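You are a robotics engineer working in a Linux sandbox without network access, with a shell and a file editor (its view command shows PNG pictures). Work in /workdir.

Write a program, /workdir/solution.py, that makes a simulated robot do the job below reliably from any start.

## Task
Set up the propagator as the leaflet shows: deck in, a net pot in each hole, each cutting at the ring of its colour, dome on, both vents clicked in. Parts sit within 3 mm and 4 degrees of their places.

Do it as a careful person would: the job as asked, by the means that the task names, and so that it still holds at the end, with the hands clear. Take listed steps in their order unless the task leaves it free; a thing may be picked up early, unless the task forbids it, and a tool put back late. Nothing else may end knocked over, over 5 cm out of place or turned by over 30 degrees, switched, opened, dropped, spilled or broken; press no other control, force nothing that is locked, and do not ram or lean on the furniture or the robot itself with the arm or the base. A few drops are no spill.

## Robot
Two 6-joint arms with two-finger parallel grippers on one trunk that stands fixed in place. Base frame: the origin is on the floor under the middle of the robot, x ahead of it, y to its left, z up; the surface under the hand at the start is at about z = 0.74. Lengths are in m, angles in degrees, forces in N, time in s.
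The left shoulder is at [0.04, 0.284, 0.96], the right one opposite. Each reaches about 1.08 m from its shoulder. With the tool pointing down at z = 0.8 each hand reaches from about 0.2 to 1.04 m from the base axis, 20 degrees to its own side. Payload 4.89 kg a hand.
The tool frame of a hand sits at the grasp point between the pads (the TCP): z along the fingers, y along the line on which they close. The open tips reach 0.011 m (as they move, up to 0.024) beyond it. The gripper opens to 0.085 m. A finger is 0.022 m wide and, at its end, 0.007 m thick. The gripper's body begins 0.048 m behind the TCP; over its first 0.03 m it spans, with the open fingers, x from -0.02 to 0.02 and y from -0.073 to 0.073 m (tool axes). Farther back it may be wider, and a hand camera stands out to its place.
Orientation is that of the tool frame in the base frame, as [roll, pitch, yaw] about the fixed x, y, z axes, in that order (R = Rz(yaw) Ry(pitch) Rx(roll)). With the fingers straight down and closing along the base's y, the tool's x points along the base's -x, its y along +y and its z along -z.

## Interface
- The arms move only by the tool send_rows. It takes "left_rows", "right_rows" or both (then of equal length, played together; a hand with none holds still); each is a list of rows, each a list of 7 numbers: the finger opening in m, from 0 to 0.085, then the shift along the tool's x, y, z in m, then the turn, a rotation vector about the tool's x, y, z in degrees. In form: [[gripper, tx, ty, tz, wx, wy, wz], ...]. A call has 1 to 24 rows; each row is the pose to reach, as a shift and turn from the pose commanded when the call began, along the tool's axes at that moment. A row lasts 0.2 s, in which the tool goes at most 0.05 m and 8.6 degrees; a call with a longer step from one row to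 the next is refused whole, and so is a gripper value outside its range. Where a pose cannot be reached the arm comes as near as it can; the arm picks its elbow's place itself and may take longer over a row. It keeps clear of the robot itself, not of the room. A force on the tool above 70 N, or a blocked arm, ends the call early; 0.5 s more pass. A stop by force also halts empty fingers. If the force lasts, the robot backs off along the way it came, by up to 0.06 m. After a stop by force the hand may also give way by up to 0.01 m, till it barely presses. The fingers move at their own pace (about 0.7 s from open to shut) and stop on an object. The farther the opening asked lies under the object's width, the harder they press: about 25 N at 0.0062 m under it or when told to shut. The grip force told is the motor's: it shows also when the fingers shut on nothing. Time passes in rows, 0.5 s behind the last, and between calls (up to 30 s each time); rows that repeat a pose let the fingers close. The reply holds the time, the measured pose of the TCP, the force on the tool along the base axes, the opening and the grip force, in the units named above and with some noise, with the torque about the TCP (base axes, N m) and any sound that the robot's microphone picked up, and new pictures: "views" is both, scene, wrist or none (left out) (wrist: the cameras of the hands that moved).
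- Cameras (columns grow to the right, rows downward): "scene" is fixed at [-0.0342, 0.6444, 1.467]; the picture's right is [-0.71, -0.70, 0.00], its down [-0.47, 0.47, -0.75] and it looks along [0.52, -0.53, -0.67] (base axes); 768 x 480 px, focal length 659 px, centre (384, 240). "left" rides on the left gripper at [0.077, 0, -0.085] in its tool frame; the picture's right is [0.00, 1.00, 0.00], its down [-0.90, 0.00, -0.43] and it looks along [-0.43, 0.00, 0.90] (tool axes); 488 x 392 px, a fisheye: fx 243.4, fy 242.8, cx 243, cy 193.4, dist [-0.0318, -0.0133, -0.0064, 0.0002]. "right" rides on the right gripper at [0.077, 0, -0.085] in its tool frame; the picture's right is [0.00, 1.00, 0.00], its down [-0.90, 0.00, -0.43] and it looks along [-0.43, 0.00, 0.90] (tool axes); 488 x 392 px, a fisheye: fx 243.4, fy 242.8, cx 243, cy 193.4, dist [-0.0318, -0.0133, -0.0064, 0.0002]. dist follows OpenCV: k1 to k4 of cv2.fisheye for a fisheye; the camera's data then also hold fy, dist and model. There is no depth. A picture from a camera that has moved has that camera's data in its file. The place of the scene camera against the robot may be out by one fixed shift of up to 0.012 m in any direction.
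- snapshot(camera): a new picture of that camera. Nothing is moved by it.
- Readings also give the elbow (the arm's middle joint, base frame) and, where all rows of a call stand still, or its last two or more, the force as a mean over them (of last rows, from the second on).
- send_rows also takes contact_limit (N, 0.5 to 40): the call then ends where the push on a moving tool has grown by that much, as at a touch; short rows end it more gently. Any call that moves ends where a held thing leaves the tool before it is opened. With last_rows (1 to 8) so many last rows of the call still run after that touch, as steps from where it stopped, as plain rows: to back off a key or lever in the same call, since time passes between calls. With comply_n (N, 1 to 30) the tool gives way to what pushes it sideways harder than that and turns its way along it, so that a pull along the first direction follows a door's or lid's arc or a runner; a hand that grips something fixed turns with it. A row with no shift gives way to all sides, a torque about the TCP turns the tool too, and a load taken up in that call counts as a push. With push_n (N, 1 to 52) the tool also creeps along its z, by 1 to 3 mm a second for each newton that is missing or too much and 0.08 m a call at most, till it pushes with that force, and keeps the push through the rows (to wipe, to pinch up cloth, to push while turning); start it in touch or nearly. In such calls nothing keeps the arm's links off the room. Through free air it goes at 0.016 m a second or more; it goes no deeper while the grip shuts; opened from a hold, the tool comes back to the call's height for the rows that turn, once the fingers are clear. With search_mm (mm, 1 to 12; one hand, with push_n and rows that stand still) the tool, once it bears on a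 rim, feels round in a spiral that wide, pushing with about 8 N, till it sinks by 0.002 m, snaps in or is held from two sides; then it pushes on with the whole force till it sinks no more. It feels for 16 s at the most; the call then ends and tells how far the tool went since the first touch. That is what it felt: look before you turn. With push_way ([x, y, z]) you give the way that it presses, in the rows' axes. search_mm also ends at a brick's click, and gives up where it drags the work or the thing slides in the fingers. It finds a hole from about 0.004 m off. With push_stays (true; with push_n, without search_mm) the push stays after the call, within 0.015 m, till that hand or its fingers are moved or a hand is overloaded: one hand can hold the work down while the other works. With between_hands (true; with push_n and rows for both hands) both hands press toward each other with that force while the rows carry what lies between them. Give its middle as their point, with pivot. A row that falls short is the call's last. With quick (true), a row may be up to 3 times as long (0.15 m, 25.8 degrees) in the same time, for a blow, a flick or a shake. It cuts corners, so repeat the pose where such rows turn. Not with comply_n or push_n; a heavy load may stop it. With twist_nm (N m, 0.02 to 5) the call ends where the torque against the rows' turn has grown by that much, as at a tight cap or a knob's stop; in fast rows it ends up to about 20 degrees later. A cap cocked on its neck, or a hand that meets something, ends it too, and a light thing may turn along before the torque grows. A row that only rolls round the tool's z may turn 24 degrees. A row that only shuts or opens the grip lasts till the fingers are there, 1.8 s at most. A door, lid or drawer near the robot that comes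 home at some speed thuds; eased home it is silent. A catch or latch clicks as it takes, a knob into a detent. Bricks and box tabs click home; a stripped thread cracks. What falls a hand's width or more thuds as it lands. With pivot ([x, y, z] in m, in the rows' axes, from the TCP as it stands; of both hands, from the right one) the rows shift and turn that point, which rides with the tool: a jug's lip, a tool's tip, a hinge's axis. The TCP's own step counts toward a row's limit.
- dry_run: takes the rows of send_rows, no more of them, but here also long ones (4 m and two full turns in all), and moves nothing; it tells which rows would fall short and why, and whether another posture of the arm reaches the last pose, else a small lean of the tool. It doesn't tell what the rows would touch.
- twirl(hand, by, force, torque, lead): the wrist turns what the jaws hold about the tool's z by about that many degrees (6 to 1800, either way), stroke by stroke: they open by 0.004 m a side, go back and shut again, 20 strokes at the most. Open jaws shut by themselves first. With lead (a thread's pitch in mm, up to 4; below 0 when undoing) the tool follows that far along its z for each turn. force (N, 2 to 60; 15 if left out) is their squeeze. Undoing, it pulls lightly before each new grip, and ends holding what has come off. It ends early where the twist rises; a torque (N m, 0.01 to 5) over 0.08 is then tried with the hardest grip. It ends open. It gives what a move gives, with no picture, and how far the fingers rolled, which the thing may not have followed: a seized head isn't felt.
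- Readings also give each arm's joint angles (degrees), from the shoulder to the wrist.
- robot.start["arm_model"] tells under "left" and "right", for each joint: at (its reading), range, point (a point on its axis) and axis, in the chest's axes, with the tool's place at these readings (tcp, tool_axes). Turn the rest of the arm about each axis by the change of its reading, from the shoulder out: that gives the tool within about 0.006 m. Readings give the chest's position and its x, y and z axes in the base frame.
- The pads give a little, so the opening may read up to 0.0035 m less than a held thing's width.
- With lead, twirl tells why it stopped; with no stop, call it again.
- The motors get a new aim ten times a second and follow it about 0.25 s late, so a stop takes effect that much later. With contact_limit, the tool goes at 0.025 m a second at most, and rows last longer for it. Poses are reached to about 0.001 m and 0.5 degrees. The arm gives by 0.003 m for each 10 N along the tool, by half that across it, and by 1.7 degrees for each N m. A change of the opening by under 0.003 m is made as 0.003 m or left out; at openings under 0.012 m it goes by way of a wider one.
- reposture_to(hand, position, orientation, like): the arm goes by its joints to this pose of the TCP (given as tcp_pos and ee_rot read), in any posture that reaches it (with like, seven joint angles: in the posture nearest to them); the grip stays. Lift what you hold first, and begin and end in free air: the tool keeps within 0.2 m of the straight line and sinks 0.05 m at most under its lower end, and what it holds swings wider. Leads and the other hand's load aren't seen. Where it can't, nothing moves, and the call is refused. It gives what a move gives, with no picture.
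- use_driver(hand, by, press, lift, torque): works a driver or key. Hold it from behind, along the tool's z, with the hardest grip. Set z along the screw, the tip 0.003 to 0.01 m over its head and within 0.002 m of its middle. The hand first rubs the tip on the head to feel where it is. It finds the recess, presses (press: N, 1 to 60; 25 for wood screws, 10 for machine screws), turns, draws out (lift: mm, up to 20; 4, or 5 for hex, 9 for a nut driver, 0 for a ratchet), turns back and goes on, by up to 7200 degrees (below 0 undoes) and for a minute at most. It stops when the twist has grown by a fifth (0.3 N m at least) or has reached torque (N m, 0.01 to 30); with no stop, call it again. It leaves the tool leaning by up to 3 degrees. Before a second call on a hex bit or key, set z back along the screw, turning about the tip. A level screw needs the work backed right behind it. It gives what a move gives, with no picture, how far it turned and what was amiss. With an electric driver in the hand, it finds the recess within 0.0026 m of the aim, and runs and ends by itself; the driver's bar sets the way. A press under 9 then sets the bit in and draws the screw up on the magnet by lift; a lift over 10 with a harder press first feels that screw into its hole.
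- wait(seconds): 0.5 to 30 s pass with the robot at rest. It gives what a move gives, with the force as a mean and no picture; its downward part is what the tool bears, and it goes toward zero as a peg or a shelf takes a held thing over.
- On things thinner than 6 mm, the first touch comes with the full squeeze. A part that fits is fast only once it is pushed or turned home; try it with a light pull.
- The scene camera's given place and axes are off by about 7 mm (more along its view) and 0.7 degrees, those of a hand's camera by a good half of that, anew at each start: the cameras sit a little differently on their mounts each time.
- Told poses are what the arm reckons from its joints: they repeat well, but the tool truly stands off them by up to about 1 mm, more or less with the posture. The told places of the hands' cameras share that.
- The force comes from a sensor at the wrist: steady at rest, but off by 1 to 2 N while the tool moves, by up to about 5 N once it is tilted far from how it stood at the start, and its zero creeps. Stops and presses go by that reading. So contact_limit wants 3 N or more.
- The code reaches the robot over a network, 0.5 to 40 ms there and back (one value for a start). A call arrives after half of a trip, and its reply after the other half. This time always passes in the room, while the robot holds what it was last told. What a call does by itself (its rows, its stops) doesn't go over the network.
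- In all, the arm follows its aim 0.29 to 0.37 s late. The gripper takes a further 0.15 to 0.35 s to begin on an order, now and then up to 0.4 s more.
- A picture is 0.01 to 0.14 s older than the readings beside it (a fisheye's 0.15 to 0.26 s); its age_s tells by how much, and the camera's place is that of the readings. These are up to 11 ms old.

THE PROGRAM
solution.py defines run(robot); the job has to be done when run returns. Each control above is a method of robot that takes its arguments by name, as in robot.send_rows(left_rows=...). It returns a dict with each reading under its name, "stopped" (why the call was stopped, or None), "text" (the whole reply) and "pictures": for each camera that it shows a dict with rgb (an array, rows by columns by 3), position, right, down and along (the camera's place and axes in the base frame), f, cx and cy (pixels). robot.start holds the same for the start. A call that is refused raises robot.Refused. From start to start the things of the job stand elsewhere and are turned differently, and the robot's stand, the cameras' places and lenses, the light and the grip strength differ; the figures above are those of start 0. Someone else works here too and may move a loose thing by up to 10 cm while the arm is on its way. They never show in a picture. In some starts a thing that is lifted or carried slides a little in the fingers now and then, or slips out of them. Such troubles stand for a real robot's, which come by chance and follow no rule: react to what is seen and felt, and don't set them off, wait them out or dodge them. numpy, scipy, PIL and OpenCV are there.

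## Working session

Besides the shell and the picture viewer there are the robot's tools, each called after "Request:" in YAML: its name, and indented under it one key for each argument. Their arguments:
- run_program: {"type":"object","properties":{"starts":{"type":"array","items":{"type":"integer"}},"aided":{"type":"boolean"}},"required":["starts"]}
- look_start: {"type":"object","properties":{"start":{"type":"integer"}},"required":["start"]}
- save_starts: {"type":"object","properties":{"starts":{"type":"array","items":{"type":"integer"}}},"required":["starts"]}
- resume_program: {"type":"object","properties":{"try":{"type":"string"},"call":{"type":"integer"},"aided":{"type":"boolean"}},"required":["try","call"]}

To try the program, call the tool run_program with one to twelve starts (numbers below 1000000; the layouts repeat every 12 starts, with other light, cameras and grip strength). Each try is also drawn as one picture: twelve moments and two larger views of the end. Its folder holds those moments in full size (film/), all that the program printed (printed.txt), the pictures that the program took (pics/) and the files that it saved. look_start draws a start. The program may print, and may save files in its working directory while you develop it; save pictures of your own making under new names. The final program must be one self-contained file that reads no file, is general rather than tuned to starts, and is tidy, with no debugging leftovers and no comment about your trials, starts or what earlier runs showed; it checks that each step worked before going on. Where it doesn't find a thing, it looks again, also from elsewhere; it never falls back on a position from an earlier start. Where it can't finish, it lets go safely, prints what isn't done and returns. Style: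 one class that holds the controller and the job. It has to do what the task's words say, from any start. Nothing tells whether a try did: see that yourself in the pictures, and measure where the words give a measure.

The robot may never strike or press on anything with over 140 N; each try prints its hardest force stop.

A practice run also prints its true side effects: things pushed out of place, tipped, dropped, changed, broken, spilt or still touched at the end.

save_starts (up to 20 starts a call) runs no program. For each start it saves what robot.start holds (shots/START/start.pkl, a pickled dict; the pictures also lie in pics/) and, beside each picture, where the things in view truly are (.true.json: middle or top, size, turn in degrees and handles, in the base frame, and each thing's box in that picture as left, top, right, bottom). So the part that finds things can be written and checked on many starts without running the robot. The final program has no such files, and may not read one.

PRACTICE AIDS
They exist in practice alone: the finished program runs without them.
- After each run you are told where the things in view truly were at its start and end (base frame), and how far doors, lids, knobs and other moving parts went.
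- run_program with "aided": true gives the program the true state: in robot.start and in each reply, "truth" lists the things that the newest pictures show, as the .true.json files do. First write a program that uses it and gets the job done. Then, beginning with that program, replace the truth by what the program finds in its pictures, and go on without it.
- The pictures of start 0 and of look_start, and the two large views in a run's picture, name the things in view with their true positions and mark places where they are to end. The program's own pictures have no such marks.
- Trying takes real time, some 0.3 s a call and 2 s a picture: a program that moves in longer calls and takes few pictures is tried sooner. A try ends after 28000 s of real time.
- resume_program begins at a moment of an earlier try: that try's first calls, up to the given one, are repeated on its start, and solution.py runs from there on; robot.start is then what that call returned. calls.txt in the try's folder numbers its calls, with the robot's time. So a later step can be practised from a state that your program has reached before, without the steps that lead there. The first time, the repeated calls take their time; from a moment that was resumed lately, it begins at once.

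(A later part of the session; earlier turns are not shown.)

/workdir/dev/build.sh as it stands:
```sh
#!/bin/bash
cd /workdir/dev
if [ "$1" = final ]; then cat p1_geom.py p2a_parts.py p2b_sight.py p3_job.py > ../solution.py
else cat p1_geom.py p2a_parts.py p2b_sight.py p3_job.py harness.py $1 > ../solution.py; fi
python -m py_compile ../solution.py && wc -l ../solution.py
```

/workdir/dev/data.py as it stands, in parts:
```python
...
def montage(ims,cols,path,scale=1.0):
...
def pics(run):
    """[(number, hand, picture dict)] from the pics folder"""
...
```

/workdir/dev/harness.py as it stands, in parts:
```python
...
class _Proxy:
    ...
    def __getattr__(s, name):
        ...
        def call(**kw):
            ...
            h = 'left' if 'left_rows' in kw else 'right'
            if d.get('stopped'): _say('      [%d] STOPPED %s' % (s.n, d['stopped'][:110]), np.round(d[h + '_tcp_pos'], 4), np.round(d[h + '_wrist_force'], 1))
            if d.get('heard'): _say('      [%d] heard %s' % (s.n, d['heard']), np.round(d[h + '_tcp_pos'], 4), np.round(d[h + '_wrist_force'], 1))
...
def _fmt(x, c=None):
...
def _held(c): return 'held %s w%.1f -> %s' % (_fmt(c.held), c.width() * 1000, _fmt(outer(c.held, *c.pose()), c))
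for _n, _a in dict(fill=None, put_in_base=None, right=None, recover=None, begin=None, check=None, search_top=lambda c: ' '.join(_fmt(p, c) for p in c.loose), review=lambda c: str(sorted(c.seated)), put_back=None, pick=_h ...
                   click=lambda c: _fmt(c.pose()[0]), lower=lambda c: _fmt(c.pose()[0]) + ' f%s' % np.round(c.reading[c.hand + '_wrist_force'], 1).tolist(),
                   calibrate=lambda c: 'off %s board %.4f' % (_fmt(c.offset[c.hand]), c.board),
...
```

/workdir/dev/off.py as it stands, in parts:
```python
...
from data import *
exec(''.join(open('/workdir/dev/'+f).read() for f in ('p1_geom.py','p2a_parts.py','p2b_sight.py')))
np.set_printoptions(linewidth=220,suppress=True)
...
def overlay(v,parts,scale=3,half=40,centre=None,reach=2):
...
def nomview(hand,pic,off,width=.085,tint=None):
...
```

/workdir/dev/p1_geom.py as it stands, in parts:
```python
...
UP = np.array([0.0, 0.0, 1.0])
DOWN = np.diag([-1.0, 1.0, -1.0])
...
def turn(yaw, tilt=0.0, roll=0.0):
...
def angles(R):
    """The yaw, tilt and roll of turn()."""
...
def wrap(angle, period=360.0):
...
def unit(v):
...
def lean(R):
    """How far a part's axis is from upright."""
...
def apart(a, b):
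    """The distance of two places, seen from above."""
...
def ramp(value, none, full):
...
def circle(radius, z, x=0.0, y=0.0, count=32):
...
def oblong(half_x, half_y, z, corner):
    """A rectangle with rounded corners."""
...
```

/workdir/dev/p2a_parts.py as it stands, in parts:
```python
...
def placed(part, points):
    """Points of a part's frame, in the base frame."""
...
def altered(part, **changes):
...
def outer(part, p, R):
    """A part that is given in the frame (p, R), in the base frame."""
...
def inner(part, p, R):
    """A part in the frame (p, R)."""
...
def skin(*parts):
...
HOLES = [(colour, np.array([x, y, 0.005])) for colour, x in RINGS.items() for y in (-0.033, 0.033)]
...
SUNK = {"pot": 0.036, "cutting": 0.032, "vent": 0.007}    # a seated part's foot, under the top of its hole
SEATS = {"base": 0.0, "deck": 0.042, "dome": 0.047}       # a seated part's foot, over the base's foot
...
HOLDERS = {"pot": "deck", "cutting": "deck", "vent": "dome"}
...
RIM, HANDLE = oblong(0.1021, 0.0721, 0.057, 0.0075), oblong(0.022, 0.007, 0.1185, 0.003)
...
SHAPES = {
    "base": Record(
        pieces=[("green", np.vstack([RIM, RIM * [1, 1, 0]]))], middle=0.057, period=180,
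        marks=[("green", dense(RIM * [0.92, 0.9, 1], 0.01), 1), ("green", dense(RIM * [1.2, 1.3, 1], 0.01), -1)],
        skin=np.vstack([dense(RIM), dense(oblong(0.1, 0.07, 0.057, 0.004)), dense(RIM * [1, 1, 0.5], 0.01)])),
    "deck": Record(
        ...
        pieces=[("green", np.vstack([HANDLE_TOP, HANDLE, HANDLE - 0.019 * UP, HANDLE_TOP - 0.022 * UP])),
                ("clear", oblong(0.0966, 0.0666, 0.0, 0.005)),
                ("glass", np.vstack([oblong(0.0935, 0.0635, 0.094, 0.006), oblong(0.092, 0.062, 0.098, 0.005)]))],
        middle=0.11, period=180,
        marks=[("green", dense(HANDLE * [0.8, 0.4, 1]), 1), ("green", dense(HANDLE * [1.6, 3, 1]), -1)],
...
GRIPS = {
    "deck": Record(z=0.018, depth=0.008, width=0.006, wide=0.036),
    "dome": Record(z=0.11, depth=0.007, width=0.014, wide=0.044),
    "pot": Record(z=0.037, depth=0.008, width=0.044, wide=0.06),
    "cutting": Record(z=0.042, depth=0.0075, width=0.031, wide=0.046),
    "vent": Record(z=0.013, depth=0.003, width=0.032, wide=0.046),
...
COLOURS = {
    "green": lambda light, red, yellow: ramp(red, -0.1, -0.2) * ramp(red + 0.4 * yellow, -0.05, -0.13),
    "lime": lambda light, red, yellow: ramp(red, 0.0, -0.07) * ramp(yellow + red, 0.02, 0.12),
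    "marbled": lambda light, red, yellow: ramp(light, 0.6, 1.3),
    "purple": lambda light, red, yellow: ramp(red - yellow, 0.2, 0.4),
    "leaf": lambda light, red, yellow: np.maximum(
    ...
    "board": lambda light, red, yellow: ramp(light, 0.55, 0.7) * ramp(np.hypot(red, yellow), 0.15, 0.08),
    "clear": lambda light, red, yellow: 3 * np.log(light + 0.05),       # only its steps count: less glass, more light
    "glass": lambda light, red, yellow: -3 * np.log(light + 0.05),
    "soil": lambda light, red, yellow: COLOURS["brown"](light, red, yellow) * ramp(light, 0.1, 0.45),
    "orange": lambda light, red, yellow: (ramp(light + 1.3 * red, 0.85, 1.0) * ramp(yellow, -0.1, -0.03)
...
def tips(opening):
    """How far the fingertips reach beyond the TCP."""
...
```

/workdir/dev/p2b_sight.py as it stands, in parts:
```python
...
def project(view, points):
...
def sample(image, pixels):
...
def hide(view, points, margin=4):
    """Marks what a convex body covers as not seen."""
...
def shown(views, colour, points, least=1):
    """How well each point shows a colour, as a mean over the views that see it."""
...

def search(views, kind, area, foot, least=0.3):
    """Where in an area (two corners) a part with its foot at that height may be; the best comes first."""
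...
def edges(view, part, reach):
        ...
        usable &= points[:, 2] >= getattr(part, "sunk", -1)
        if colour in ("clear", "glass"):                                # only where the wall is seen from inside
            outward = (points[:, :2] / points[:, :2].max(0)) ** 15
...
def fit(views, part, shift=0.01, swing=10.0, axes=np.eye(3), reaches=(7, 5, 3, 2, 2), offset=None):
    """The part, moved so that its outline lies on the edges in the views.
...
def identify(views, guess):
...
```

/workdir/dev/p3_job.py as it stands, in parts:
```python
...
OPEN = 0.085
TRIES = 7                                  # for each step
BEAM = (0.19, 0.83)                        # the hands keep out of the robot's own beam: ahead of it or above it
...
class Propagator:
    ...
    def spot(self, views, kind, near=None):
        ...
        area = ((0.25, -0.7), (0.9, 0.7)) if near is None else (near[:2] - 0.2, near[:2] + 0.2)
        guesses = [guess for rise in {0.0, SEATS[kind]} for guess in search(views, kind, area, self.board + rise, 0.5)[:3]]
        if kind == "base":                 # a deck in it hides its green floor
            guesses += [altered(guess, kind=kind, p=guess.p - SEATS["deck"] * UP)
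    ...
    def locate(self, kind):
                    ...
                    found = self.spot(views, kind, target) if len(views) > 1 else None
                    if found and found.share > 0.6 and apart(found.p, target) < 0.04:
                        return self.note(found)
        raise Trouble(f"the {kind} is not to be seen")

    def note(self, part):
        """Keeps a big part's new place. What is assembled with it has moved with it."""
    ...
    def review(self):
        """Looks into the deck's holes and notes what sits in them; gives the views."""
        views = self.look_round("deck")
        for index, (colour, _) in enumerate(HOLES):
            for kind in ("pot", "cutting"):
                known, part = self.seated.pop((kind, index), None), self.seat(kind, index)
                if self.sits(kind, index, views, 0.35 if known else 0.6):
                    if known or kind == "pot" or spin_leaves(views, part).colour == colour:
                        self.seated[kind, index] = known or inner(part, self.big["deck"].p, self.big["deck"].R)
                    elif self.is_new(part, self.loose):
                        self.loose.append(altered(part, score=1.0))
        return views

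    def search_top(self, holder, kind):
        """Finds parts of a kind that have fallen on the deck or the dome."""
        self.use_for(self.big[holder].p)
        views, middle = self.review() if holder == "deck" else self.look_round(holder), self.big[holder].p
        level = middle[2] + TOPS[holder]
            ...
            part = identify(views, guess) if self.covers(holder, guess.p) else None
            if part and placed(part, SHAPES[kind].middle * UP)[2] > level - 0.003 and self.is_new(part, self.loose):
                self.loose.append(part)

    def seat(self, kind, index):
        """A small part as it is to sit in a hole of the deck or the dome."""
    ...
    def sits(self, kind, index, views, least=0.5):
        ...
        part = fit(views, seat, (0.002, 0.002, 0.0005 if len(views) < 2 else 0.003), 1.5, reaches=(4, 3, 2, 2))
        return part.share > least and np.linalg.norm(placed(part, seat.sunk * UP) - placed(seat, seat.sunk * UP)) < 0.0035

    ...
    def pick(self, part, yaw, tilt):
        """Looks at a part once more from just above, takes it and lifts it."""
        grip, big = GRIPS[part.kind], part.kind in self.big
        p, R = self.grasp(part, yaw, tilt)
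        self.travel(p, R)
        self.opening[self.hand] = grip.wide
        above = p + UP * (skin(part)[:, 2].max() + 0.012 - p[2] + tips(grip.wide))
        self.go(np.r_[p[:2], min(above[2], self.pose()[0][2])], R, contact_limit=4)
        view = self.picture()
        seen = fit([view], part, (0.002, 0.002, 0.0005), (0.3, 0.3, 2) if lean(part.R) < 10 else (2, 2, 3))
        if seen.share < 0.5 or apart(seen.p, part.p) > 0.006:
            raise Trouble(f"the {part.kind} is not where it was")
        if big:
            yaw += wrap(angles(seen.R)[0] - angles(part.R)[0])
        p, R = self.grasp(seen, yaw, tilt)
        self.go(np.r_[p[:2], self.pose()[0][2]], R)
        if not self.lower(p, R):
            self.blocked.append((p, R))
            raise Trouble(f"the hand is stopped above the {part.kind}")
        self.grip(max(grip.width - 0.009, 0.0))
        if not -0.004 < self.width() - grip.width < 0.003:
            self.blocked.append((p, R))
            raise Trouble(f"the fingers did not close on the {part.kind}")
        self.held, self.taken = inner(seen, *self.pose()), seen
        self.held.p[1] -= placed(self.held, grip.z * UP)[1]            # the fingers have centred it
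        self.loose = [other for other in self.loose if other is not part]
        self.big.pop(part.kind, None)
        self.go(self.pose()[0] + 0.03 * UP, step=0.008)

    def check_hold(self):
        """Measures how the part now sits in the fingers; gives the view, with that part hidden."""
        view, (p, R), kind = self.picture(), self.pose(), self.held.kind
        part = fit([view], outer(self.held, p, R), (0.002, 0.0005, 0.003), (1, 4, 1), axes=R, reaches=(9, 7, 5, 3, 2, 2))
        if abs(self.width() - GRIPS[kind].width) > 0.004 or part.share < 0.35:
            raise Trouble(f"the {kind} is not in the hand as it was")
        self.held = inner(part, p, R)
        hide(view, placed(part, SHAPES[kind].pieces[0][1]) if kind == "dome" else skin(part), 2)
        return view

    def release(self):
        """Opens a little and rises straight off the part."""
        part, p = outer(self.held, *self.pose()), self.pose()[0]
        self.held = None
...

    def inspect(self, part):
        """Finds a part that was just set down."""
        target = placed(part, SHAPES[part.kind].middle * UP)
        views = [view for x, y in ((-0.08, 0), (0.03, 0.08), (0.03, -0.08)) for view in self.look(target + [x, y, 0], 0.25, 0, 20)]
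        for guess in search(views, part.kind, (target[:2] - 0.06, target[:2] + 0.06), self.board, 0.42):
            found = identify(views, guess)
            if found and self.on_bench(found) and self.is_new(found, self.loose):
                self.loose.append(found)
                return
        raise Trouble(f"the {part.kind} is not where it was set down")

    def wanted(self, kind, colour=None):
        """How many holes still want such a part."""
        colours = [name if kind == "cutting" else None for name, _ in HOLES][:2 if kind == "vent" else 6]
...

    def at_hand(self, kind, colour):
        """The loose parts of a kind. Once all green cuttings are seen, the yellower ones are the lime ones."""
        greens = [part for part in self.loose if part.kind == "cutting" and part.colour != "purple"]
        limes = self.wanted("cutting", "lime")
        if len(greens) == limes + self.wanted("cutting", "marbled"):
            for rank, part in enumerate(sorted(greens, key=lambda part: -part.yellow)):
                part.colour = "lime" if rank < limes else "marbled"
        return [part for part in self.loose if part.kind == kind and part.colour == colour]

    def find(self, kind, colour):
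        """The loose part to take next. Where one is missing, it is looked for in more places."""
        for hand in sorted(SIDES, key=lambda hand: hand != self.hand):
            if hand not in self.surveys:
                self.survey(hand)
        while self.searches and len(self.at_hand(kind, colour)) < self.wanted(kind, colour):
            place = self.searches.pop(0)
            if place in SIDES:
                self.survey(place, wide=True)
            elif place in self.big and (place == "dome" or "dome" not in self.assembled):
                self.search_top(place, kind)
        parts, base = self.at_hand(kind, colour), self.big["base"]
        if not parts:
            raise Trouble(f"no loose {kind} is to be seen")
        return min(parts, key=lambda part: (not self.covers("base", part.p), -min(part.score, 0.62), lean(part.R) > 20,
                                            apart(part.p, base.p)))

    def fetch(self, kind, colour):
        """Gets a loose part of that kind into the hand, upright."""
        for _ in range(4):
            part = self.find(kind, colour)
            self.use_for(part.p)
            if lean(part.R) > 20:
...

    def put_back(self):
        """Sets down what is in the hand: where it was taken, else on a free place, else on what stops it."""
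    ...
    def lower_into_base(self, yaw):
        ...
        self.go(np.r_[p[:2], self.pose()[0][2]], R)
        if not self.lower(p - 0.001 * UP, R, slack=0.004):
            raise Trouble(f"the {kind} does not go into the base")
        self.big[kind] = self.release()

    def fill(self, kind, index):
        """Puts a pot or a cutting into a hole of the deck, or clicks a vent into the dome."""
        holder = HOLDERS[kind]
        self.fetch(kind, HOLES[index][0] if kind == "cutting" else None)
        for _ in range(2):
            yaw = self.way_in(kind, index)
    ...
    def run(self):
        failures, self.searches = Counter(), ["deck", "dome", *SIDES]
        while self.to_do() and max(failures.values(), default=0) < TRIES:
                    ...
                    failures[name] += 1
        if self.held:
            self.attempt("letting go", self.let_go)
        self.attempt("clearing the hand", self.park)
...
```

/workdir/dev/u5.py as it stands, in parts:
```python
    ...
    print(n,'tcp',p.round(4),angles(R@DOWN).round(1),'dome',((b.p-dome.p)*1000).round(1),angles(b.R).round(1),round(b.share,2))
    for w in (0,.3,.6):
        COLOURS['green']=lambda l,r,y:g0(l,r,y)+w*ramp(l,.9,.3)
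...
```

View /tmp/a.png

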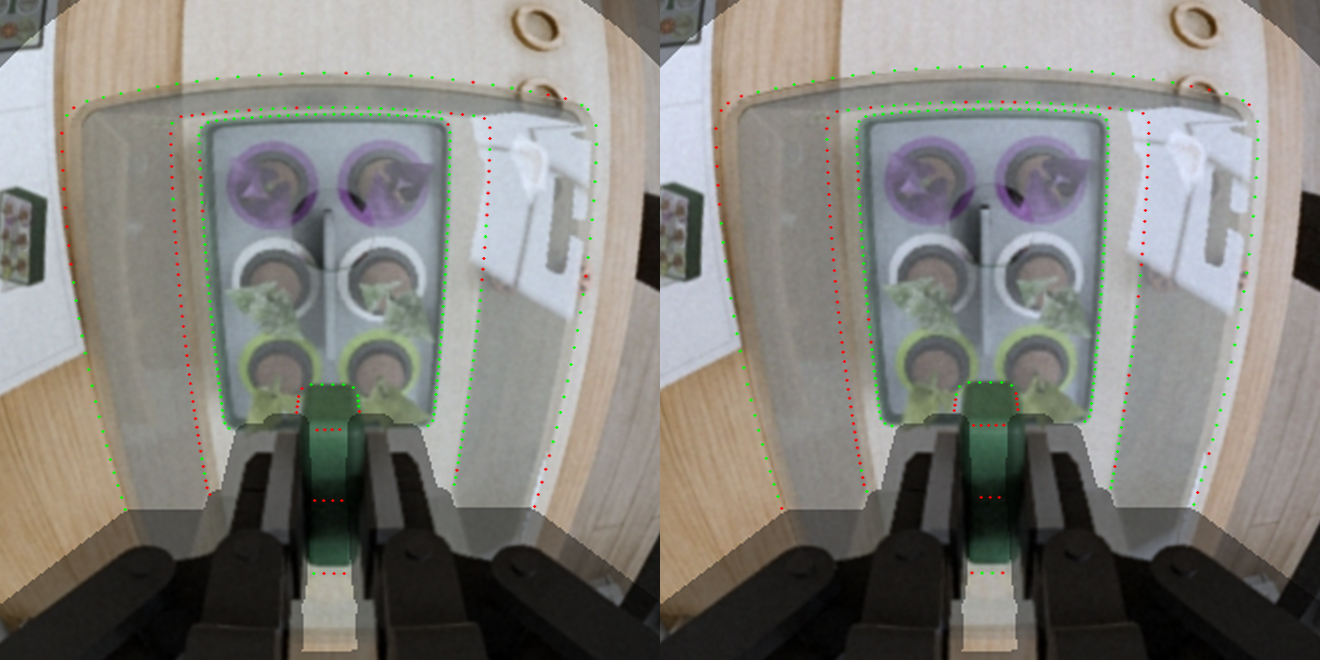

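```bash
cd /workdir/dev; export OMP_NUM_THREADS=1 OPENBLAS_NUM_THREADS=1; grep -A12 "left pick" ../runs/011_start4/dbg.txt | grep "pick(\|check_hold\|way_in\|follow" | cut -c1-190; python - <<'E'
def sub(f,a,b):
    s=open(f).read(); assert s.count(a)==1,(f,a,s.count(a)); open(f,'w').write(s.replace(a,b))
sub('p2a_parts.py''','''                ("clear", oblong(0.0966, 0.0666, 0.0, 0.005)),
                ("glass", np.vstack([oblong(0.0935, 0.0635, 0.094, 0.006), oblong(0.092, 0.062, 0.098, 0.005)]))],
''','''                ("clear", oblong(0.0966, 0.0666, 0.0, 0.005))],
''')
sub('p2a_parts.py','''    "glass": lambda light, red, yellow: -3 * np.log(light + 0.05),
''','''    "dark green": lambda light, red, yellow: COLOURS["green"](light, red, yellow) + 0.3 * ramp(light, 0.9, 0.3),
''')
sub('p2a_parts.py','pieces=[("green", np.vstack([RIM, RIM * [1, 1, 0]]))]','pieces=[("dark green", np.vstack([RIM, RIM * [1, 1, 0]]))]')
sub('p2b_sight.py','''if colour in ("clear", "glass"):                                #''','''if colour == "clear":                                           #''')
E
sed -i 's/for w in (0,.3,.6)/for w in (0,)/' u5.py; timeout 300 python u5.py
```

```text
  [105] pick(60) = None held <pot [0.1, -0.1, 51.5] y-118.5 l179.7 s0.97> w41.4 -> <pot [440.4, 125.8, 779.1] y-1.2 l0.1 s0.97 err[-0.6, -0.3, 0.6] t0>
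  [105] way_in(pot 1) = -40 
  [108] check_hold() = view held <pot [0.3, -0.6, 52.4] y-118.5 l179.2 s0.82> w41.4 -> <pot [555.0, 51.1, 832.9] y-101.5 l0.7 s0.82 err[-0.7, -1.0, -0.6] t1>
  [108] follow(deck) = <deck [587.4, -9.6, 791.1] y90.0 l0.4 s1.00 err[-2.6, 0.3, 0.6] t0> 
  [114] follow(deck) = <deck [587.4, -9.7, 791.1] y89.9 l0.4 s0.86 err[-2.5, 0.2, 0.6] t0> 
  [122] pick(60) = None held <pot [-0.1, -0.2, 51.2] y-119.8 l179.7 s0.96> w41.0 -> <pot [370.2, 104.1, 779.4] y-0.1 l0.1 s0.96 err[-0.8, 0.1, 0.9] t1>
  [122] way_in(pot 2) = 0 
  [125] check_hold() = view held <pot [0.1, -0.2, 51.8] y-119.9 l179.4 s0.92> w41.0 -> <pot [620.4, -9.5, 833.7] y-60.1 l0.6 s0.92 err[-0.4, -0.4, 0.2] t1>
  [125] follow(deck) = <deck [587.9, -9.2, 791.3] y90.0 l0.4 s0.97 err[-2.1, 0.7, 0.8] t0> 
  [131] follow(deck) = <deck [588.0, -9.4, 791.2] y90.1 l0.4 s0.93 err[-1.9, 0.6, 0.7] t0> 
  [139] pick(60) = None held <pot [0.5, 0.1, 51.4] y-114.2 l179.8 s0.95> w40.3 -> <pot [373.2, 248.8, 778.3] y-6.2 l0.1 s0.95 err[-0.8, -0.2, -0.2] t1>
  [139] way_in(pot 3) = 0 
  [142] check_hold() = view held <pot [1.3, -0.0, 51.8] y-114.2 l178.9 s0.85> w40.3 -> <pot [554.9, -8.9, 832.9] y-65.5 l1.0 s0.85 err[-0.8, 0.2, -0.6] t1>
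  [142] follow(deck) = <deck [587.6, -9.5, 791.0] y90.1 l0.4 s1.00 err[-2.4, 0.4, 0.5] t0> 
  [148] follow(deck) = <deck [587.4, -9.6, 791.2] y89.8 l0.4 s0.88 err[-1.5, 0.4, 0.7] t0> 
  [156] pick(60) = None held <pot [-0.0, -0.0, 51.6] y-115.1 l179.9 s0.99> w41.4 -> <pot [433.3, 335.9, 779.4] y-5.3 l0.1 s0.99 err[-0.7, -0.1, 0.9] t0>
  [156] way_in(pot 4) = -40 
  [159] check_hold() = view held <pot [-0.4, -0.4, 52.6] y-115.1 l179.5 s0.82> w41.4 -> <pot [621.5, -68.5, 858.3] y-104.8 l0.8 s0.82 err[-0.4, -0.7, -0.2] t0>
  [159] follow(deck) = <deck [588.0, -9.2, 791.3] y89.8 l0.4 s0.96 err[-1.0, 0.7, 0.8] t0> 
  [165] follow(deck) = <deck [588.0, -9.6, 791.4] y89.7 l0.4 s0.93 err[-1.0, 0.3, 0.9] t0> 
  [173] pick(60) = None held <pot [-0.1, 0.1, 51.8] y-116.6 l179.8 s0.96> w42.2 -> <pot [415.9, 404.3, 778.4] y-3.2 l0.4 s0.96 err[-1.0, -0.7, -0.1] t0>
  [173] way_in(pot 5) = 40 
  [176] check_hold() = view held <pot [-0.5, 0.6, 52.5] y-116.6 l179.3 s0.74> w42.2 -> <pot [554.3, -69.0, 840.3] y-23.4 l1.1 s0.74 err[-0.9, 0.7, -0.2] t1>
  [176] follow(deck) = <deck [587.6, -9.4, 791.4] y89.8 l0.4 s0.91 err[-1.4, 0.5, 0.9] t0> 
  [182] follow(deck) = <deck [587.7, -9.5, 791.5] y89.7 l0.4 s0.83 err[-1.2, 0.4, 1.0] t0> 
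631 tcp [ 0.5881 -0.0101  1.0089] [89.2  0.1  0.3] dome [-4.1 -0.4 -4. ] [89.2  1.5  2.2] 0.78
    base 0 [-0.4  0.  -0. ] [89.8 -0.   0. ] 0.94
685 tcp [ 0.5877 -0.0089  1.0091] [89.5 -0.3  0.7] dome [-3.6  4.6 -5. ] [89.5 -1.1  2. ] 0.76
    base 0 [-0.5 -0.5 -0. ] [89.8 -0.   0. ] 0.91
739 tcp [ 0.5887 -0.0093  1.0108] [89.8  0.6  0.2] dome [-4.3 -1.  -5.1] [89.2  1.6  2.3] 0.7
    base 0 [-0.5 -0.2 -0. ] [89.8 -0.   0. ] 0.88
792 tcp [ 0.5882 -0.0095  1.01  ] [89.7  0.5  1.4] dome [-4.1 -2.1 -2. ] [89.3  1.6  3.4] 0.7
    base 0 [-0.3 -0.3 -0. ] [89.7 -0.   0. ] 0.87
887 tcp [ 0.5879 -0.0098  1.0095] [89.9  0.1  1. ] dome [-4.2 -1.5 -2.3] [89.3  1.4  2.4] 0.74
    base 0 [-0.3 -0.6 -0. ] [89.9 -0.   0. ] 0.87
940 tcp [ 0.5877 -0.0103  1.0114] [89.8  0.2  1.3] dome [-3.5 -0.3 -5.2] [89.4  0.   2. ] 0.75
    base 0 [-0.4 -0.3 -0. ] [89.8 -0.  -0. ] 0.83
```

```bash
cd /workdir/dev; export OMP_NUM_THREADS=1 OPENBLAS_NUM_THREADS=1; cat > u5.py <<'E'
from off import *
P=[(n,d) for n,h,d in pics('../runs/012_start4') if h=='left']
sel=[(n,d) for n,d in P if abs(d['position'][0]-.59)<.01 and d['position'][2]>1.05 and abs(d['along'][2]+.9)<.02]
off=np.array([-0.2,-0.2,6.8,-5.4,3.7,4.1])/1000
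ims=[]
for k in (0,2,3,4):
  COLOURS['clear']=lambda l,r,y:3*np.log(l+.05)+k*(r+y)
  for n,d in sel:
    v=nomview('left',d,off,.014)
    C=np.array([d['right'],d['down'],d['along']]).T; N=np.array([[0,1,0],[-.9,0,-.433],[-.433,0,.9]]).T
    u,_,vt=np.linalg.svd(C@N.T); R=u@vt; p=np.array(d['position'])-R@[.077,0,-.085]
    dome=Record(kind='dome',p=p+.1258*R[:,2],R=R@DOWN)
    b=fit([v],dome,(.002,.001,.002),(.05,2,.3),axes=R,reaches=(7,5,3,2,2))
    i=inner(b,p,R); print(k,n,(i.p*1000).round(1),angles(DOWN@i.R).round(1),round(b.share,2))
    if k==3: ims.append(overlay(v,[b],3,110,centre=(243,190)))
montage(ims[:2],2,'/tmp/a.png')
E
timeout 300 python u5.py
```

```text
0 631 [  0.3   4.  130.2] [0.  1.2 0. ] 0.68
0 685 [  2.5   2.7 129.5] [-0.3  1.8  0. ] 0.71
0 739 [  0.1   3.9 132.5] [-0.2 -0.5  0. ] 0.66
0 792 [  1.1   1.4 127.6] [-0.2  1.   0. ] 0.72
0 887 [  1.4   2.1 128.3] [-0.2  1.2  0. ] 0.7
0 940 [ -0.1   0.6 131. ] [-0.3 -0.2  0. ] 0.8
2 631 [ -0.8   1.1 125.4] [-0.1 -0.2  0. ] 0.82
2 685 [  1.4   0.  125.4] [-0.2  0.6 -0. ] 0.81
2 739 [ -1.3   0.7 126.1] [-0.2 -0.5  0. ] 0.83
2 792 [  0.4  -0.2 124.8] [-0.1  0.2 -0. ] 0.66
2 887 [  0.6  -0.  124.6] [-0.2  0.1 -0. ] 0.76
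2 940 [ -0.1   0.6 131. ] [-0.3 -0.2  0. ] 0.86
3 631 [ -0.8   1.1 125.3] [-0.1 -0.3  0. ] 0.84
3 685 [  1.5   0.1 125.3] [-0.2  0.6 -0. ] 0.84
3 739 [ -1.3   0.7 126. ] [-0.2 -0.6  0. ] 0.85
3 792 [  0.4  -0.2 124.7] [-0.2  0.1 -0. ] 0.76
3 887 [  0.6   0.  124.5] [-0.2  0.1 -0. ] 0.83
3 940 [ -0.1   0.6 130.9] [-0.3 -0.2  0. ] 0.86
4 631 [ -0.8   1.1 125.3] [-0.1 -0.3  0. ] 0.82
4 685 [  1.5   0.1 125.3] [-0.2  0.6 -0. ] 0.83
4 739 [ -1.3   0.7 126.1] [-0.2 -0.6  0. ] 0.84
4 792 [  0.4  -0.2 124.6] [-0.2  0.1 -0. ] 0.77
4 887 [  0.6   0.1 124.5] [-0.2  0.1 -0. ] 0.82
4 940 [ -0.1   0.6 130.9] [-0.3 -0.2  0. ] 0.88
```

View /tmp/a.png

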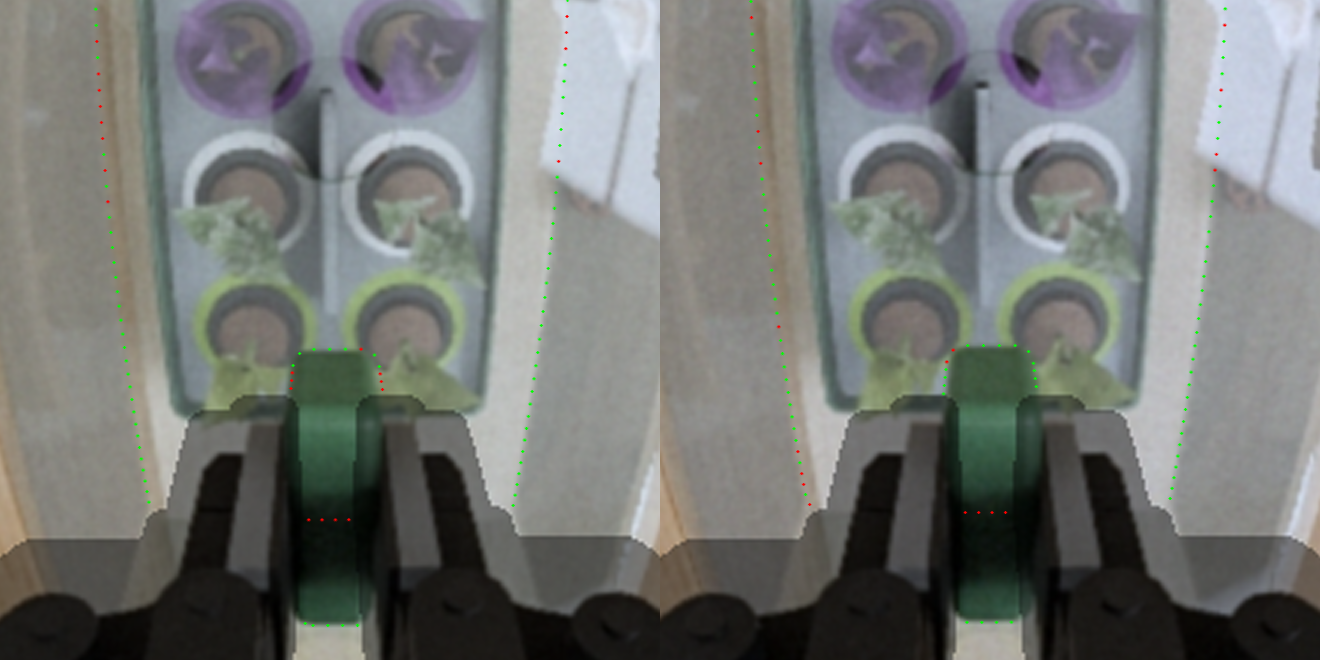

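```bash
cd /workdir/dev; export OMP_NUM_THREADS=1 OPENBLAS_NUM_THREADS=1; python - <<'E'
def sub(f,a,b):
    s=open(f).read(); assert s.count(a)==1,(f,a,s.count(a)); open(f,'w').write(s.replace(a,b))
sub('p2a_parts.py','''    "clear": lambda light, red, yellow: 3 * np.log(light + 0.05),       # only its steps count: less glass, more light''',
'''    "clear": lambda light, red, yellow: 3 * (np.log(light + 0.05) + red + yellow),  # falls at glass, not at the board's edge''')
E
cat > u6.py <<'E'
from off import *
P={n:d for n,h,d in pics('../runs/011_start4') if h=='left'}
off=np.array([-0.7,0.8,6.7,-1.9,5.2,4.1])/1000
deck=Record(kind='deck',p=np.array([.5876,-.0095,.7914]),R=turn(90))
for name,ns,w in (('empty',(61,66,71),.085),('empty',(63,68,71),.085),('pots',(180,199,218),.053),('pots',(218,),.053),('empty',(66,),.085)):
    vs=[nomview('left',P[n],off,w) for n in ns]
    for kind in ('pot','cutting'):
        s=''
        for c,h in HOLES:
            seat=Record(kind=kind,p=placed(deck,h-SUNK[kind]*UP),R=np.eye(3),sunk=SUNK[kind]-.003)
            part = fit(vs, seat, (0.002, 0.002, 0.0005 if len(vs) < 2 else 0.003), 1.5, reaches=(4, 3, 2, 2))
            d=placed(part, seat.sunk * UP) - placed(seat, seat.sunk * UP)
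            top=0.0375 if kind=='pot' else .0415
            col=shown(vs,'black' if kind=='pot' else 'brown',placed(seat,circle(.0208 if kind=='pot' else .012,top))).mean()
            s+=' %.2f/%.1f/%.2f'%(part.share,np.linalg.norm(d)*1000,col)
        print(name,kind,s)
P={n:d for n,h,d in pics('../runs/012_start4') if h=='left'}
vs=[nomview('left',P[n],off) for n in (608,610,612)]
for kind in ('pot','cutting'):
        s=''
        for c,h in HOLES:
            seat=Record(kind=kind,p=placed(deck,h-SUNK[kind]*UP),R=np.eye(3),sunk=SUNK[kind]-.003)
            part = fit(vs, seat, (0.002, 0.002, 0.0005 if len(vs) < 2 else 0.003), 1.5, reaches=(4, 3, 2, 2))
            d=placed(part, seat.sunk * UP) - placed(seat, seat.sunk * UP)
            top=0.0375 if kind=='pot' else .0415
            col=shown(vs,'black' if kind=='pot' else 'brown',placed(seat,circle(.0208 if kind=='pot' else .012,top))).mean()
            s+=' %.2f/%.1f/%.2f'%(part.share,np.linalg.norm(d)*1000,col)
        print('full',kind,s)
montage([np.clip(nomview('left',d,off).rgb*200,0,255)[60:330,100:400] for d in [dict(x[2]) for x in pics('../runs/011_start4') if x[1]=='left' and x[0] in (66,218)]],2,'/tmp/a.png',2)
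E
timeout 300 python u6.py
```

```text
empty pot  0.98/3.2/0.00 1.00/2.2/0.00 1.00/2.5/0.07 1.00/2.8/0.00 0.91/2.8/0.03 1.00/2.6/0.02
empty cutting  0.00/0.0/0.00 0.00/0.0/0.00 0.00/0.0/0.00 0.00/0.0/0.00 0.00/0.0/0.00 0.04/0.6/0.01
empty pot  0.94/1.1/0.01 0.98/1.0/0.01 0.97/1.6/0.04 0.99/1.4/0.01 0.95/1.4/0.05 0.99/1.6/0.03
empty cutting  0.00/0.0/0.00 0.00/0.0/0.00 0.00/0.0/0.00 0.00/0.0/0.00 0.00/0.0/0.00 0.07/1.7/0.01
pots pot  1.00/1.3/0.81 1.00/1.1/0.95 0.87/1.1/0.81 0.97/1.1/0.86 0.89/1.0/0.76 0.49/4.4/0.37
pots cutting  0.05/1.1/0.01 0.08/1.9/0.02 0.03/1.9/0.01 0.03/1.0/0.02 0.06/3.6/0.04 0.07/3.8/0.01
pots pot  0.20/1.1/0.04 0.00/0.0/0.00 0.82/1.3/0.81 0.85/1.7/0.31 1.00/1.4/0.25 1.00/0.6/0.88
pots cutting  0.00/0.0/0.00 0.00/0.0/0.00 0.03/1.5/0.01 0.00/0.0/0.00 0.05/0.5/0.01 0.10/3.0/0.02
empty pot  0.92/1.4/0.01 1.00/0.4/0.01 1.00/0.8/0.13 1.00/0.3/0.00 1.00/1.4/0.02 1.00/0.5/0.00
empty cutting  0.00/0.0/0.00 0.00/0.0/0.00 0.00/0.0/0.00 0.00/0.0/0.00 0.00/0.0/0.00 0.00/0.0/0.00
full pot  0.70/0.8/0.14 0.64/1.7/0.13 0.63/1.0/0.60 0.77/1.6/0.47 0.72/0.9/0.40 0.69/1.4/0.40
full cutting  0.96/0.9/0.54 0.95/1.9/0.51 0.92/1.4/0.42 0.80/2.3/0.32 0.99/1.4/0.58 0.87/2.2/0.42
```

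View /tmp/a.png

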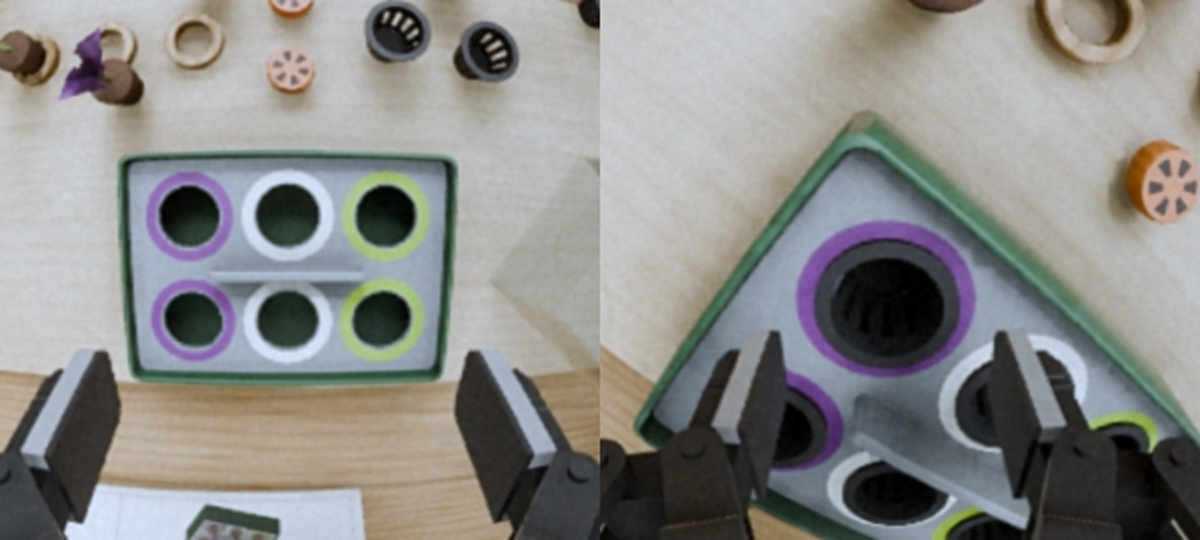

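```bash
cd /workdir/dev; export OMP_NUM_THREADS=1 OPENBLAS_NUM_THREADS=1; cat > u6.py <<'E'
from off import *
off=np.array([-0.7,0.8,6.7,-1.9,5.2,4.1])/1000
deck=Record(kind='deck',p=np.array([.5876,-.0095,.7914]),R=turn(90))
PP={r:{n:d for n,h,d in pics('../runs/%s_start4'%r) if h=='left'} for r in ('011','012')}
for name,r,ns,w in (('empty','011',(61,66,71),.085),('empty','011',(63,68,71),.085),('empty','011',(66,),.085),('pots','011',(180,199,218),.053),('pots','011',(218,),.053),('full','012',(608,610,612),.085)):
    vs=[nomview('left',PP[r][n],off,w) for n in ns]; s=''
    for c,h in HOLES:
        seat=Record(kind='pot',p=placed(deck,h-SUNK['pot']*UP),R=np.eye(3),sunk=SUNK['pot']-.003)
        part = fit(vs, seat, (0.002, 0.002, 0.0005 if len(vs) < 2 else 0.003), 1.5, reaches=(4, 3, 2, 2))
        def med(rad):
            x=[]
            for v in vs:
                px=project(v,placed(part,circle(rad,.038))); x+=list(sample(v.rgb,px).mean(1)[sample(v.seen,px)>.99])
            return np.median(x) if x else 9
        s+=' %.2f/%.2f/%.2f'%(med(.0205),med(.021),med(.025))
    print(name,s)
E
timeout 300 python u6.py
```

```text
empty  0.80/0.83/0.81 0.84/0.88/0.86 0.96/1.04/1.11 0.98/1.06/1.12 0.76/0.77/0.71 0.79/0.80/0.74
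empty  0.79/0.81/0.78 0.82/0.84/0.83 0.94/1.00/1.06 1.00/1.07/1.12 0.72/0.74/0.71 0.78/0.78/0.73
empty  0.80/0.82/0.81 0.82/0.84/0.82 0.98/1.04/1.11 1.00/1.07/1.11 0.76/0.76/0.71 0.79/0.79/0.73
pots  0.28/0.29/0.67 0.30/0.30/0.70 0.26/0.30/0.82 0.30/0.31/1.04 0.28/0.28/0.57 0.33/0.39/0.69
pots  0.23/0.23/0.47 9.00/9.00/9.00 0.26/0.32/0.79 0.21/0.23/0.83 0.22/0.24/0.42 0.31/0.31/0.60
full  0.25/0.28/0.63 0.38/0.39/0.72 0.33/0.43/0.89 0.47/0.53/1.00 0.26/0.29/0.51 0.38/0.40/0.61
```

```bash
cd /workdir/dev; cat > ed.py <<'E'
def sub(f,a,b):
    s=open(f).read(); assert s.count(a)==1,(f,a,s.count(a)); open(f,'w').write(s.replace(a,b))
def between(f,a,b,new):
    s=open(f).read(); assert s.count(a)==1,(f,a,s.count(a)); i=s.index(a); j=s.index(b,i); open(f,'w').write(s[:i]+new+s[j:])
E
python - <<'E'
from ed import *
f='p2b_sight.py'
sub(f,'def search(views','''def brightness(views, points):
    """The usual brightness at some points, where they are seen."""
    spots = [(view, project(view, points)) for view in views]
    return np.median([1.0, *(light for view, at in spots for light in sample(view.rgb, at).mean(1)[sample(view.seen, at) > 0.99])])


def search(views''')
f='p3_job.py'
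sub(f,'''        return part.share > least and np.linalg''','''        if kind == "pot":                  # an empty hole is as dark as a pot, but not out to the flange's edge
            flange, ring = (brightness(views, placed(part, circle(radius, 0.038))) for radius in (0.0205, 0.025))
            part.share *= flange < 0.75 * ring
        return part.share > least and np.linalg''')
between(f,'        for index, (colour, _) in enumerate(HOLES):\n            for kind in ("pot", "cutting"):','        return views\n\n    def search_top','''        for index, (colour, _) in enumerate(HOLES):
            pot, cutting = self.seat("pot", index), self.seated.pop(("cutting", index), None)
            planted = self.sits("cutting", index, views)
            if planted or self.sits("pot", index, views):
                self.seated["pot", index] = inner(pot, deck.p, deck.R)
            else:
                self.seated.pop(("pot", index), None)
            if planted:
                part = spin_leaves(views, self.seat("cutting", index))
                if cutting or part.colour == colour:
                    self.seated["cutting", index] = cutting or inner(part, deck.p, deck.R)
                elif self.is_new(part, self.loose):
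                    self.loose.append(altered(part, score=1.0))
''')
sub(f,'''        views = self.look_round("deck")
        for index''','''        views, deck = self.look_round("deck"), self.big["deck"]
        for index''')
sub(f,'''        guesses = [guess for rise in {0.0, SEATS[kind]} for guess in search(views, kind, area, self.board + rise, 0.5)[:3]]
''','''        guesses = [altered(guess, sunk=0.004 * (kind == "dome" and rise > 0) - 0.001) for rise in {0.0, SEATS[kind]}
                   for guess in search(views, kind, area, self.board + rise, 0.5)[:3]]
''')
sub(f,'''        self.big[kind] = self.release()

    def fill''','''        self.big[kind] = altered(self.release(), sunk=0.003)

    def ease_in(self, p, R):
        """Lowers the deck or the dome. Where it bears on the rim, the torque tells the side, and it is moved off it."""
        for _ in range(5):
            if self.lower(p, R, slack=0.005):
                return True
            here, torque = self.pose()[0], np.array(self.reading[self.hand + "_torque"])
            if here[2] > p[2] + 0.02:
                break
            self.move(here - 0.0015 * UP, R)
            p = p - 0.0014 * unit(np.cross(UP, self.reading[self.hand + "_torque"] - torque))
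            self.go(here + 0.005 * UP, R)
            self.go(np.r_[p[:2], self.pose()[0][2]], R)
        return False

    def fill''')
sub(f,'''        if not self.lower(p - 0.001 * UP, R, slack=0.004):
            raise Trouble(f"the {kind} does not go into the base")''','''        if not self.ease_in(p - 0.001 * UP, R):
            raise Trouble(f"the {kind} does not go into the base")''')
between(f,'        grip, big = GRIPS[part.kind], part.kind in self.big','    def release','''        grip, big = GRIPS[part.kind], part.kind in self.big
        p, R = self.grasp(part, yaw, tilt)
        self.travel(p, R)
        self.opening[self.hand] = grip.wide
        above = p + UP * (skin(part)[:, 2].max() + 0.012 - p[2] + tips(grip.wide))
        self.go(np.r_[p[:2], min(above[2], self.pose()[0][2])], R, contact_limit=4)
        swing = (0.1, 0.1, 2) if lean(part.R) < 10 else (2, 2, 3)
        seen = fit([self.picture()], part, (0.002, 0.002, 0.0005), swing)
        if seen.share < 0.5 or apart(seen.p, part.p) > 0.006:
            raise Trouble(f"the {part.kind} is not where it was")
        if big:
            yaw += wrap(angles(seen.R)[0] - angles(part.R)[0])
        p, R = self.grasp(seen, yaw, tilt)
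        self.go(np.r_[p[:2], self.pose()[0][2]], R)
        if not self.lower(p, R):
            self.blocked.append((p, R))
            raise Trouble(f"the hand is stopped above the {part.kind}")
        self.grip(max(grip.width - 0.009, 0.0))
        if not -0.0045 < self.width() - grip.width < 0.003:
            self.blocked.append((p, R))
            raise Trouble(f"the fingers did not close on the {part.kind}")
        self.held, self.taken = altered(inner(seen, *self.pose()), sunk=-1), seen
        touch = placed(self.held, grip.z * UP) * [1, 0, 1]             # the fingers have centred it
        if big:                                                        # and squared it to their pads
            spin, pitch, _ = angles(DOWN @ self.held.R)
            self.held.R = DOWN @ turn(180 * round(spin / 180), pitch)
        self.held.p = touch - self.held.R @ (grip.z * UP)
        self.loose = [other for other in self.loose if other is not part]
        self.big.pop(part.kind, None)
        self.go(self.pose()[0] + 0.03 * UP, step=0.008)

    def check_hold(self):
        """Measures how the part now sits in the fingers; gives the view, with that part hidden."""
        view, (p, R), kind = self.picture(), self.pose(), self.held.kind
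        swing = (0.3, 4, 0.3) if kind in HOLDERS else (0.05, 3, 0.2)
        part = fit([view], outer(self.held, p, R), (0.002, 0.0007, 0.003), swing, axes=R, reaches=(9, 7, 5, 3, 2, 2))
        if abs(self.width() - GRIPS[kind].width) > 0.005 or part.share < 0.35:
            raise Trouble(f"the {kind} is not in the hand as it was")
        self.held = inner(part, p, R)
        hide(view, placed(part, SHAPES[kind].pieces[0][1]) if kind == "dome" else skin(part), 2)
        return view

''')
sub(f,'''                    if found and found.share > 0.6 and apart(found.p, target) < 0.04:
                        return self.note(found)
''','''                    if found and found.share > 0.6 and apart(found.p, target) < 0.04:
                        return self.note(self.levelled(views, found))
''')
sub(f,'''    def note(self, part):''','''    def levelled(self, views, part):
        """A big part that stands about flat on the board or in the base, measured anew as standing just so."""
        for rise in (0.0, SEATS[part.kind]):
            if lean(part.R) < 2.5 and abs(part.p[2] - self.board - rise) < 0.0035:
                part = altered(part, p=np.r_[part.p[:2], self.board + rise], R=turn(angles(part.R)[0]))
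                return fit(views, part, (0.003, 0.003, 0.0001), (0.02, 0.02, 2), reaches=(4, 3, 2, 2))
        return part

    def note(self, part):''')
between(f,'    def inspect(self, part):','    def wanted','''    def inspect(self, part):
        """Takes a closer look at where a small part may be on the bench, and keeps what is found there."""
        self.use_for(part.p)
        target = placed(part, SHAPES[part.kind].middle * UP)
        views = [view for x, y in ((-0.08, 0), (0.03, 0.08), (0.03, -0.08)) for view in self.look(target + [x, y, 0], 0.25, 0, 20)]
        self.loose = [other for other in self.loose if other is not part]
        for guess in search(views, part.kind, (target[:2] - 0.06, target[:2] + 0.06), self.board, 0.42) if views else []:
            found = identify(views, guess)
            if found and found.score > 0.56 and self.on_bench(found) and self.is_new(found, self.loose):
                self.loose.append(altered(found, score=1.0))
                return

''')
between(f,'    def at_hand','    def fetch','''    def at_hand(self, kind, colour):
        """The loose parts of a kind. Once all green cuttings are seen, the yellower ones are the lime ones."""
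        parts = [part for part in self.loose if part.kind == kind and part.score > SURE]
        greens = [part for part in parts if kind == "cutting" and part.colour != "purple"]
        limes = self.wanted("cutting", "lime")
        if len(greens) == limes + self.wanted("cutting", "marbled"):
            for rank, part in enumerate(sorted(greens, key=lambda part: -part.yellow)):
                part.colour = "lime" if rank < limes else "marbled"
        return [part for part in parts if part.colour == colour]

    def find(self, kind, colour):
        """The loose part to take next. Where one is missing, it is looked for more closely and in more places."""
        for hand in sorted(SIDES, key=lambda hand: hand != self.hand):
            if hand not in self.surveys:
                self.survey(hand)
        while len(self.at_hand(kind, colour)) < self.wanted(kind, colour):
            doubtful = [part for part in self.loose if part.kind == kind and part.score <= SURE]
            if doubtful:
                self.inspect(max(doubtful, key=lambda part: part.score))
            elif not self.searches:
                break
            elif (place := self.searches.pop(0)) in SIDES:
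                self.survey(place, wide=True)
            elif place in self.big and (place == "dome" or "dome" not in self.assembled):
                self.search_top(place, kind)
        parts, base = self.at_hand(kind, colour), self.big["base"]
        if not parts:
            raise Trouble(f"no loose {kind} is to be seen")
        return min(parts, key=lambda part: (not self.covers("base", part.p), lean(part.R) > 20, apart(part.p, base.p)))

''')
sub(f,'''and self.is_new(part, self.loose):
                self.loose.append(part)

''','''and self.is_new(part, self.loose):
                self.loose.append(altered(part, score=1.0))

''')
sub(f,'BEAM = ','SURE = 0.7                                 # a part that is seen less plainly than this gets a closer look\nBEAM = ')
# after a review or righting the hole may be filled already
sub(f,'''        self.fetch(kind, HOLES[index][0] if kind == "cutting" else None)
        for _ in range(2):''','''        colour = HOLES[index][0] if kind == "cutting" else None
        part = self.find(kind, colour)
        if part is None or (kind, index) in self.seated:
            return
        self.use_for(part.p)
        if lean(part.R) > 20:
            return self.right(part)
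        ways = self.grasps(part)
        if not ways:
            raise Trouble(f"the {kind} can't be taken")
        self.pick(part, *ways[0])
        self.insert(kind, index)

    def insert(self, kind, index):
        holder = HOLDERS[kind]
        for _ in range(2):''')
sub(f,'''into the dome."""
        holder = HOLDERS[kind]
''','''into the dome. One that lies is only stood up."""
''')
between(f,'    def fetch(self','    def put_back','')
sub(f,'''        if not parts:
            raise Trouble(f"no loose {kind} is to be seen")
        return min(parts, key=lambda part: (not self.covers("base", part.p), lean(part.R) > 20, apart(part.p, base.p)))
''','''        return min(parts, key=lambda part: (not self.covers("base", part.p), lean(part.R) > 20, apart(part.p, base.p)),
                   default=None)
''')
sub(f,'''        if part is None or (kind, index) in self.seated:
            return
''','''        if (kind, index) in self.seated:   # it has fallen into its place
            return
        if not part:
            raise Trouble(f"no loose {kind} is to be seen")
''')
between(f,'        failures, self.searches = Counter()','        if self.held:\n            self.attempt("letting go"','''        tries, self.searches = Counter(), ["deck", "dome", *SIDES]
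        while self.to_do() and max(tries.values(), default=0) < TRIES:
            name, step = next(iter(self.to_do().items()))
            tries[name] += 1
            if not self.attempt(name, step):
                while not self.attempt("backing off", self.recover) and tries[name] < TRIES:
                    tries[name] += 1
''')
sub(f,'TRIES = 7  ','TRIES = 10 ')
f='harness.py'
sub(f,"inspect=lambda c: _fmt(c.loose[-1], c),","inspect=lambda c: _fmt(c.loose[-1:], c), ease_in=None,")
sub(f,"' f%s' % np.round(c.reading[c.hand + '_wrist_force'], 1).tolist(),","' f%s t%s' % (np.round(c.reading[c.hand + '_wrist_force'], 1).tolist(), np.round(c.reading[c.hand + '_torque'], 2).tolist()),")
sub(f,"d['stopped'][:110]","d['stopped'][14:75]")
E
./build.sh resume.py
```

```text
1380 ../solution.py
```

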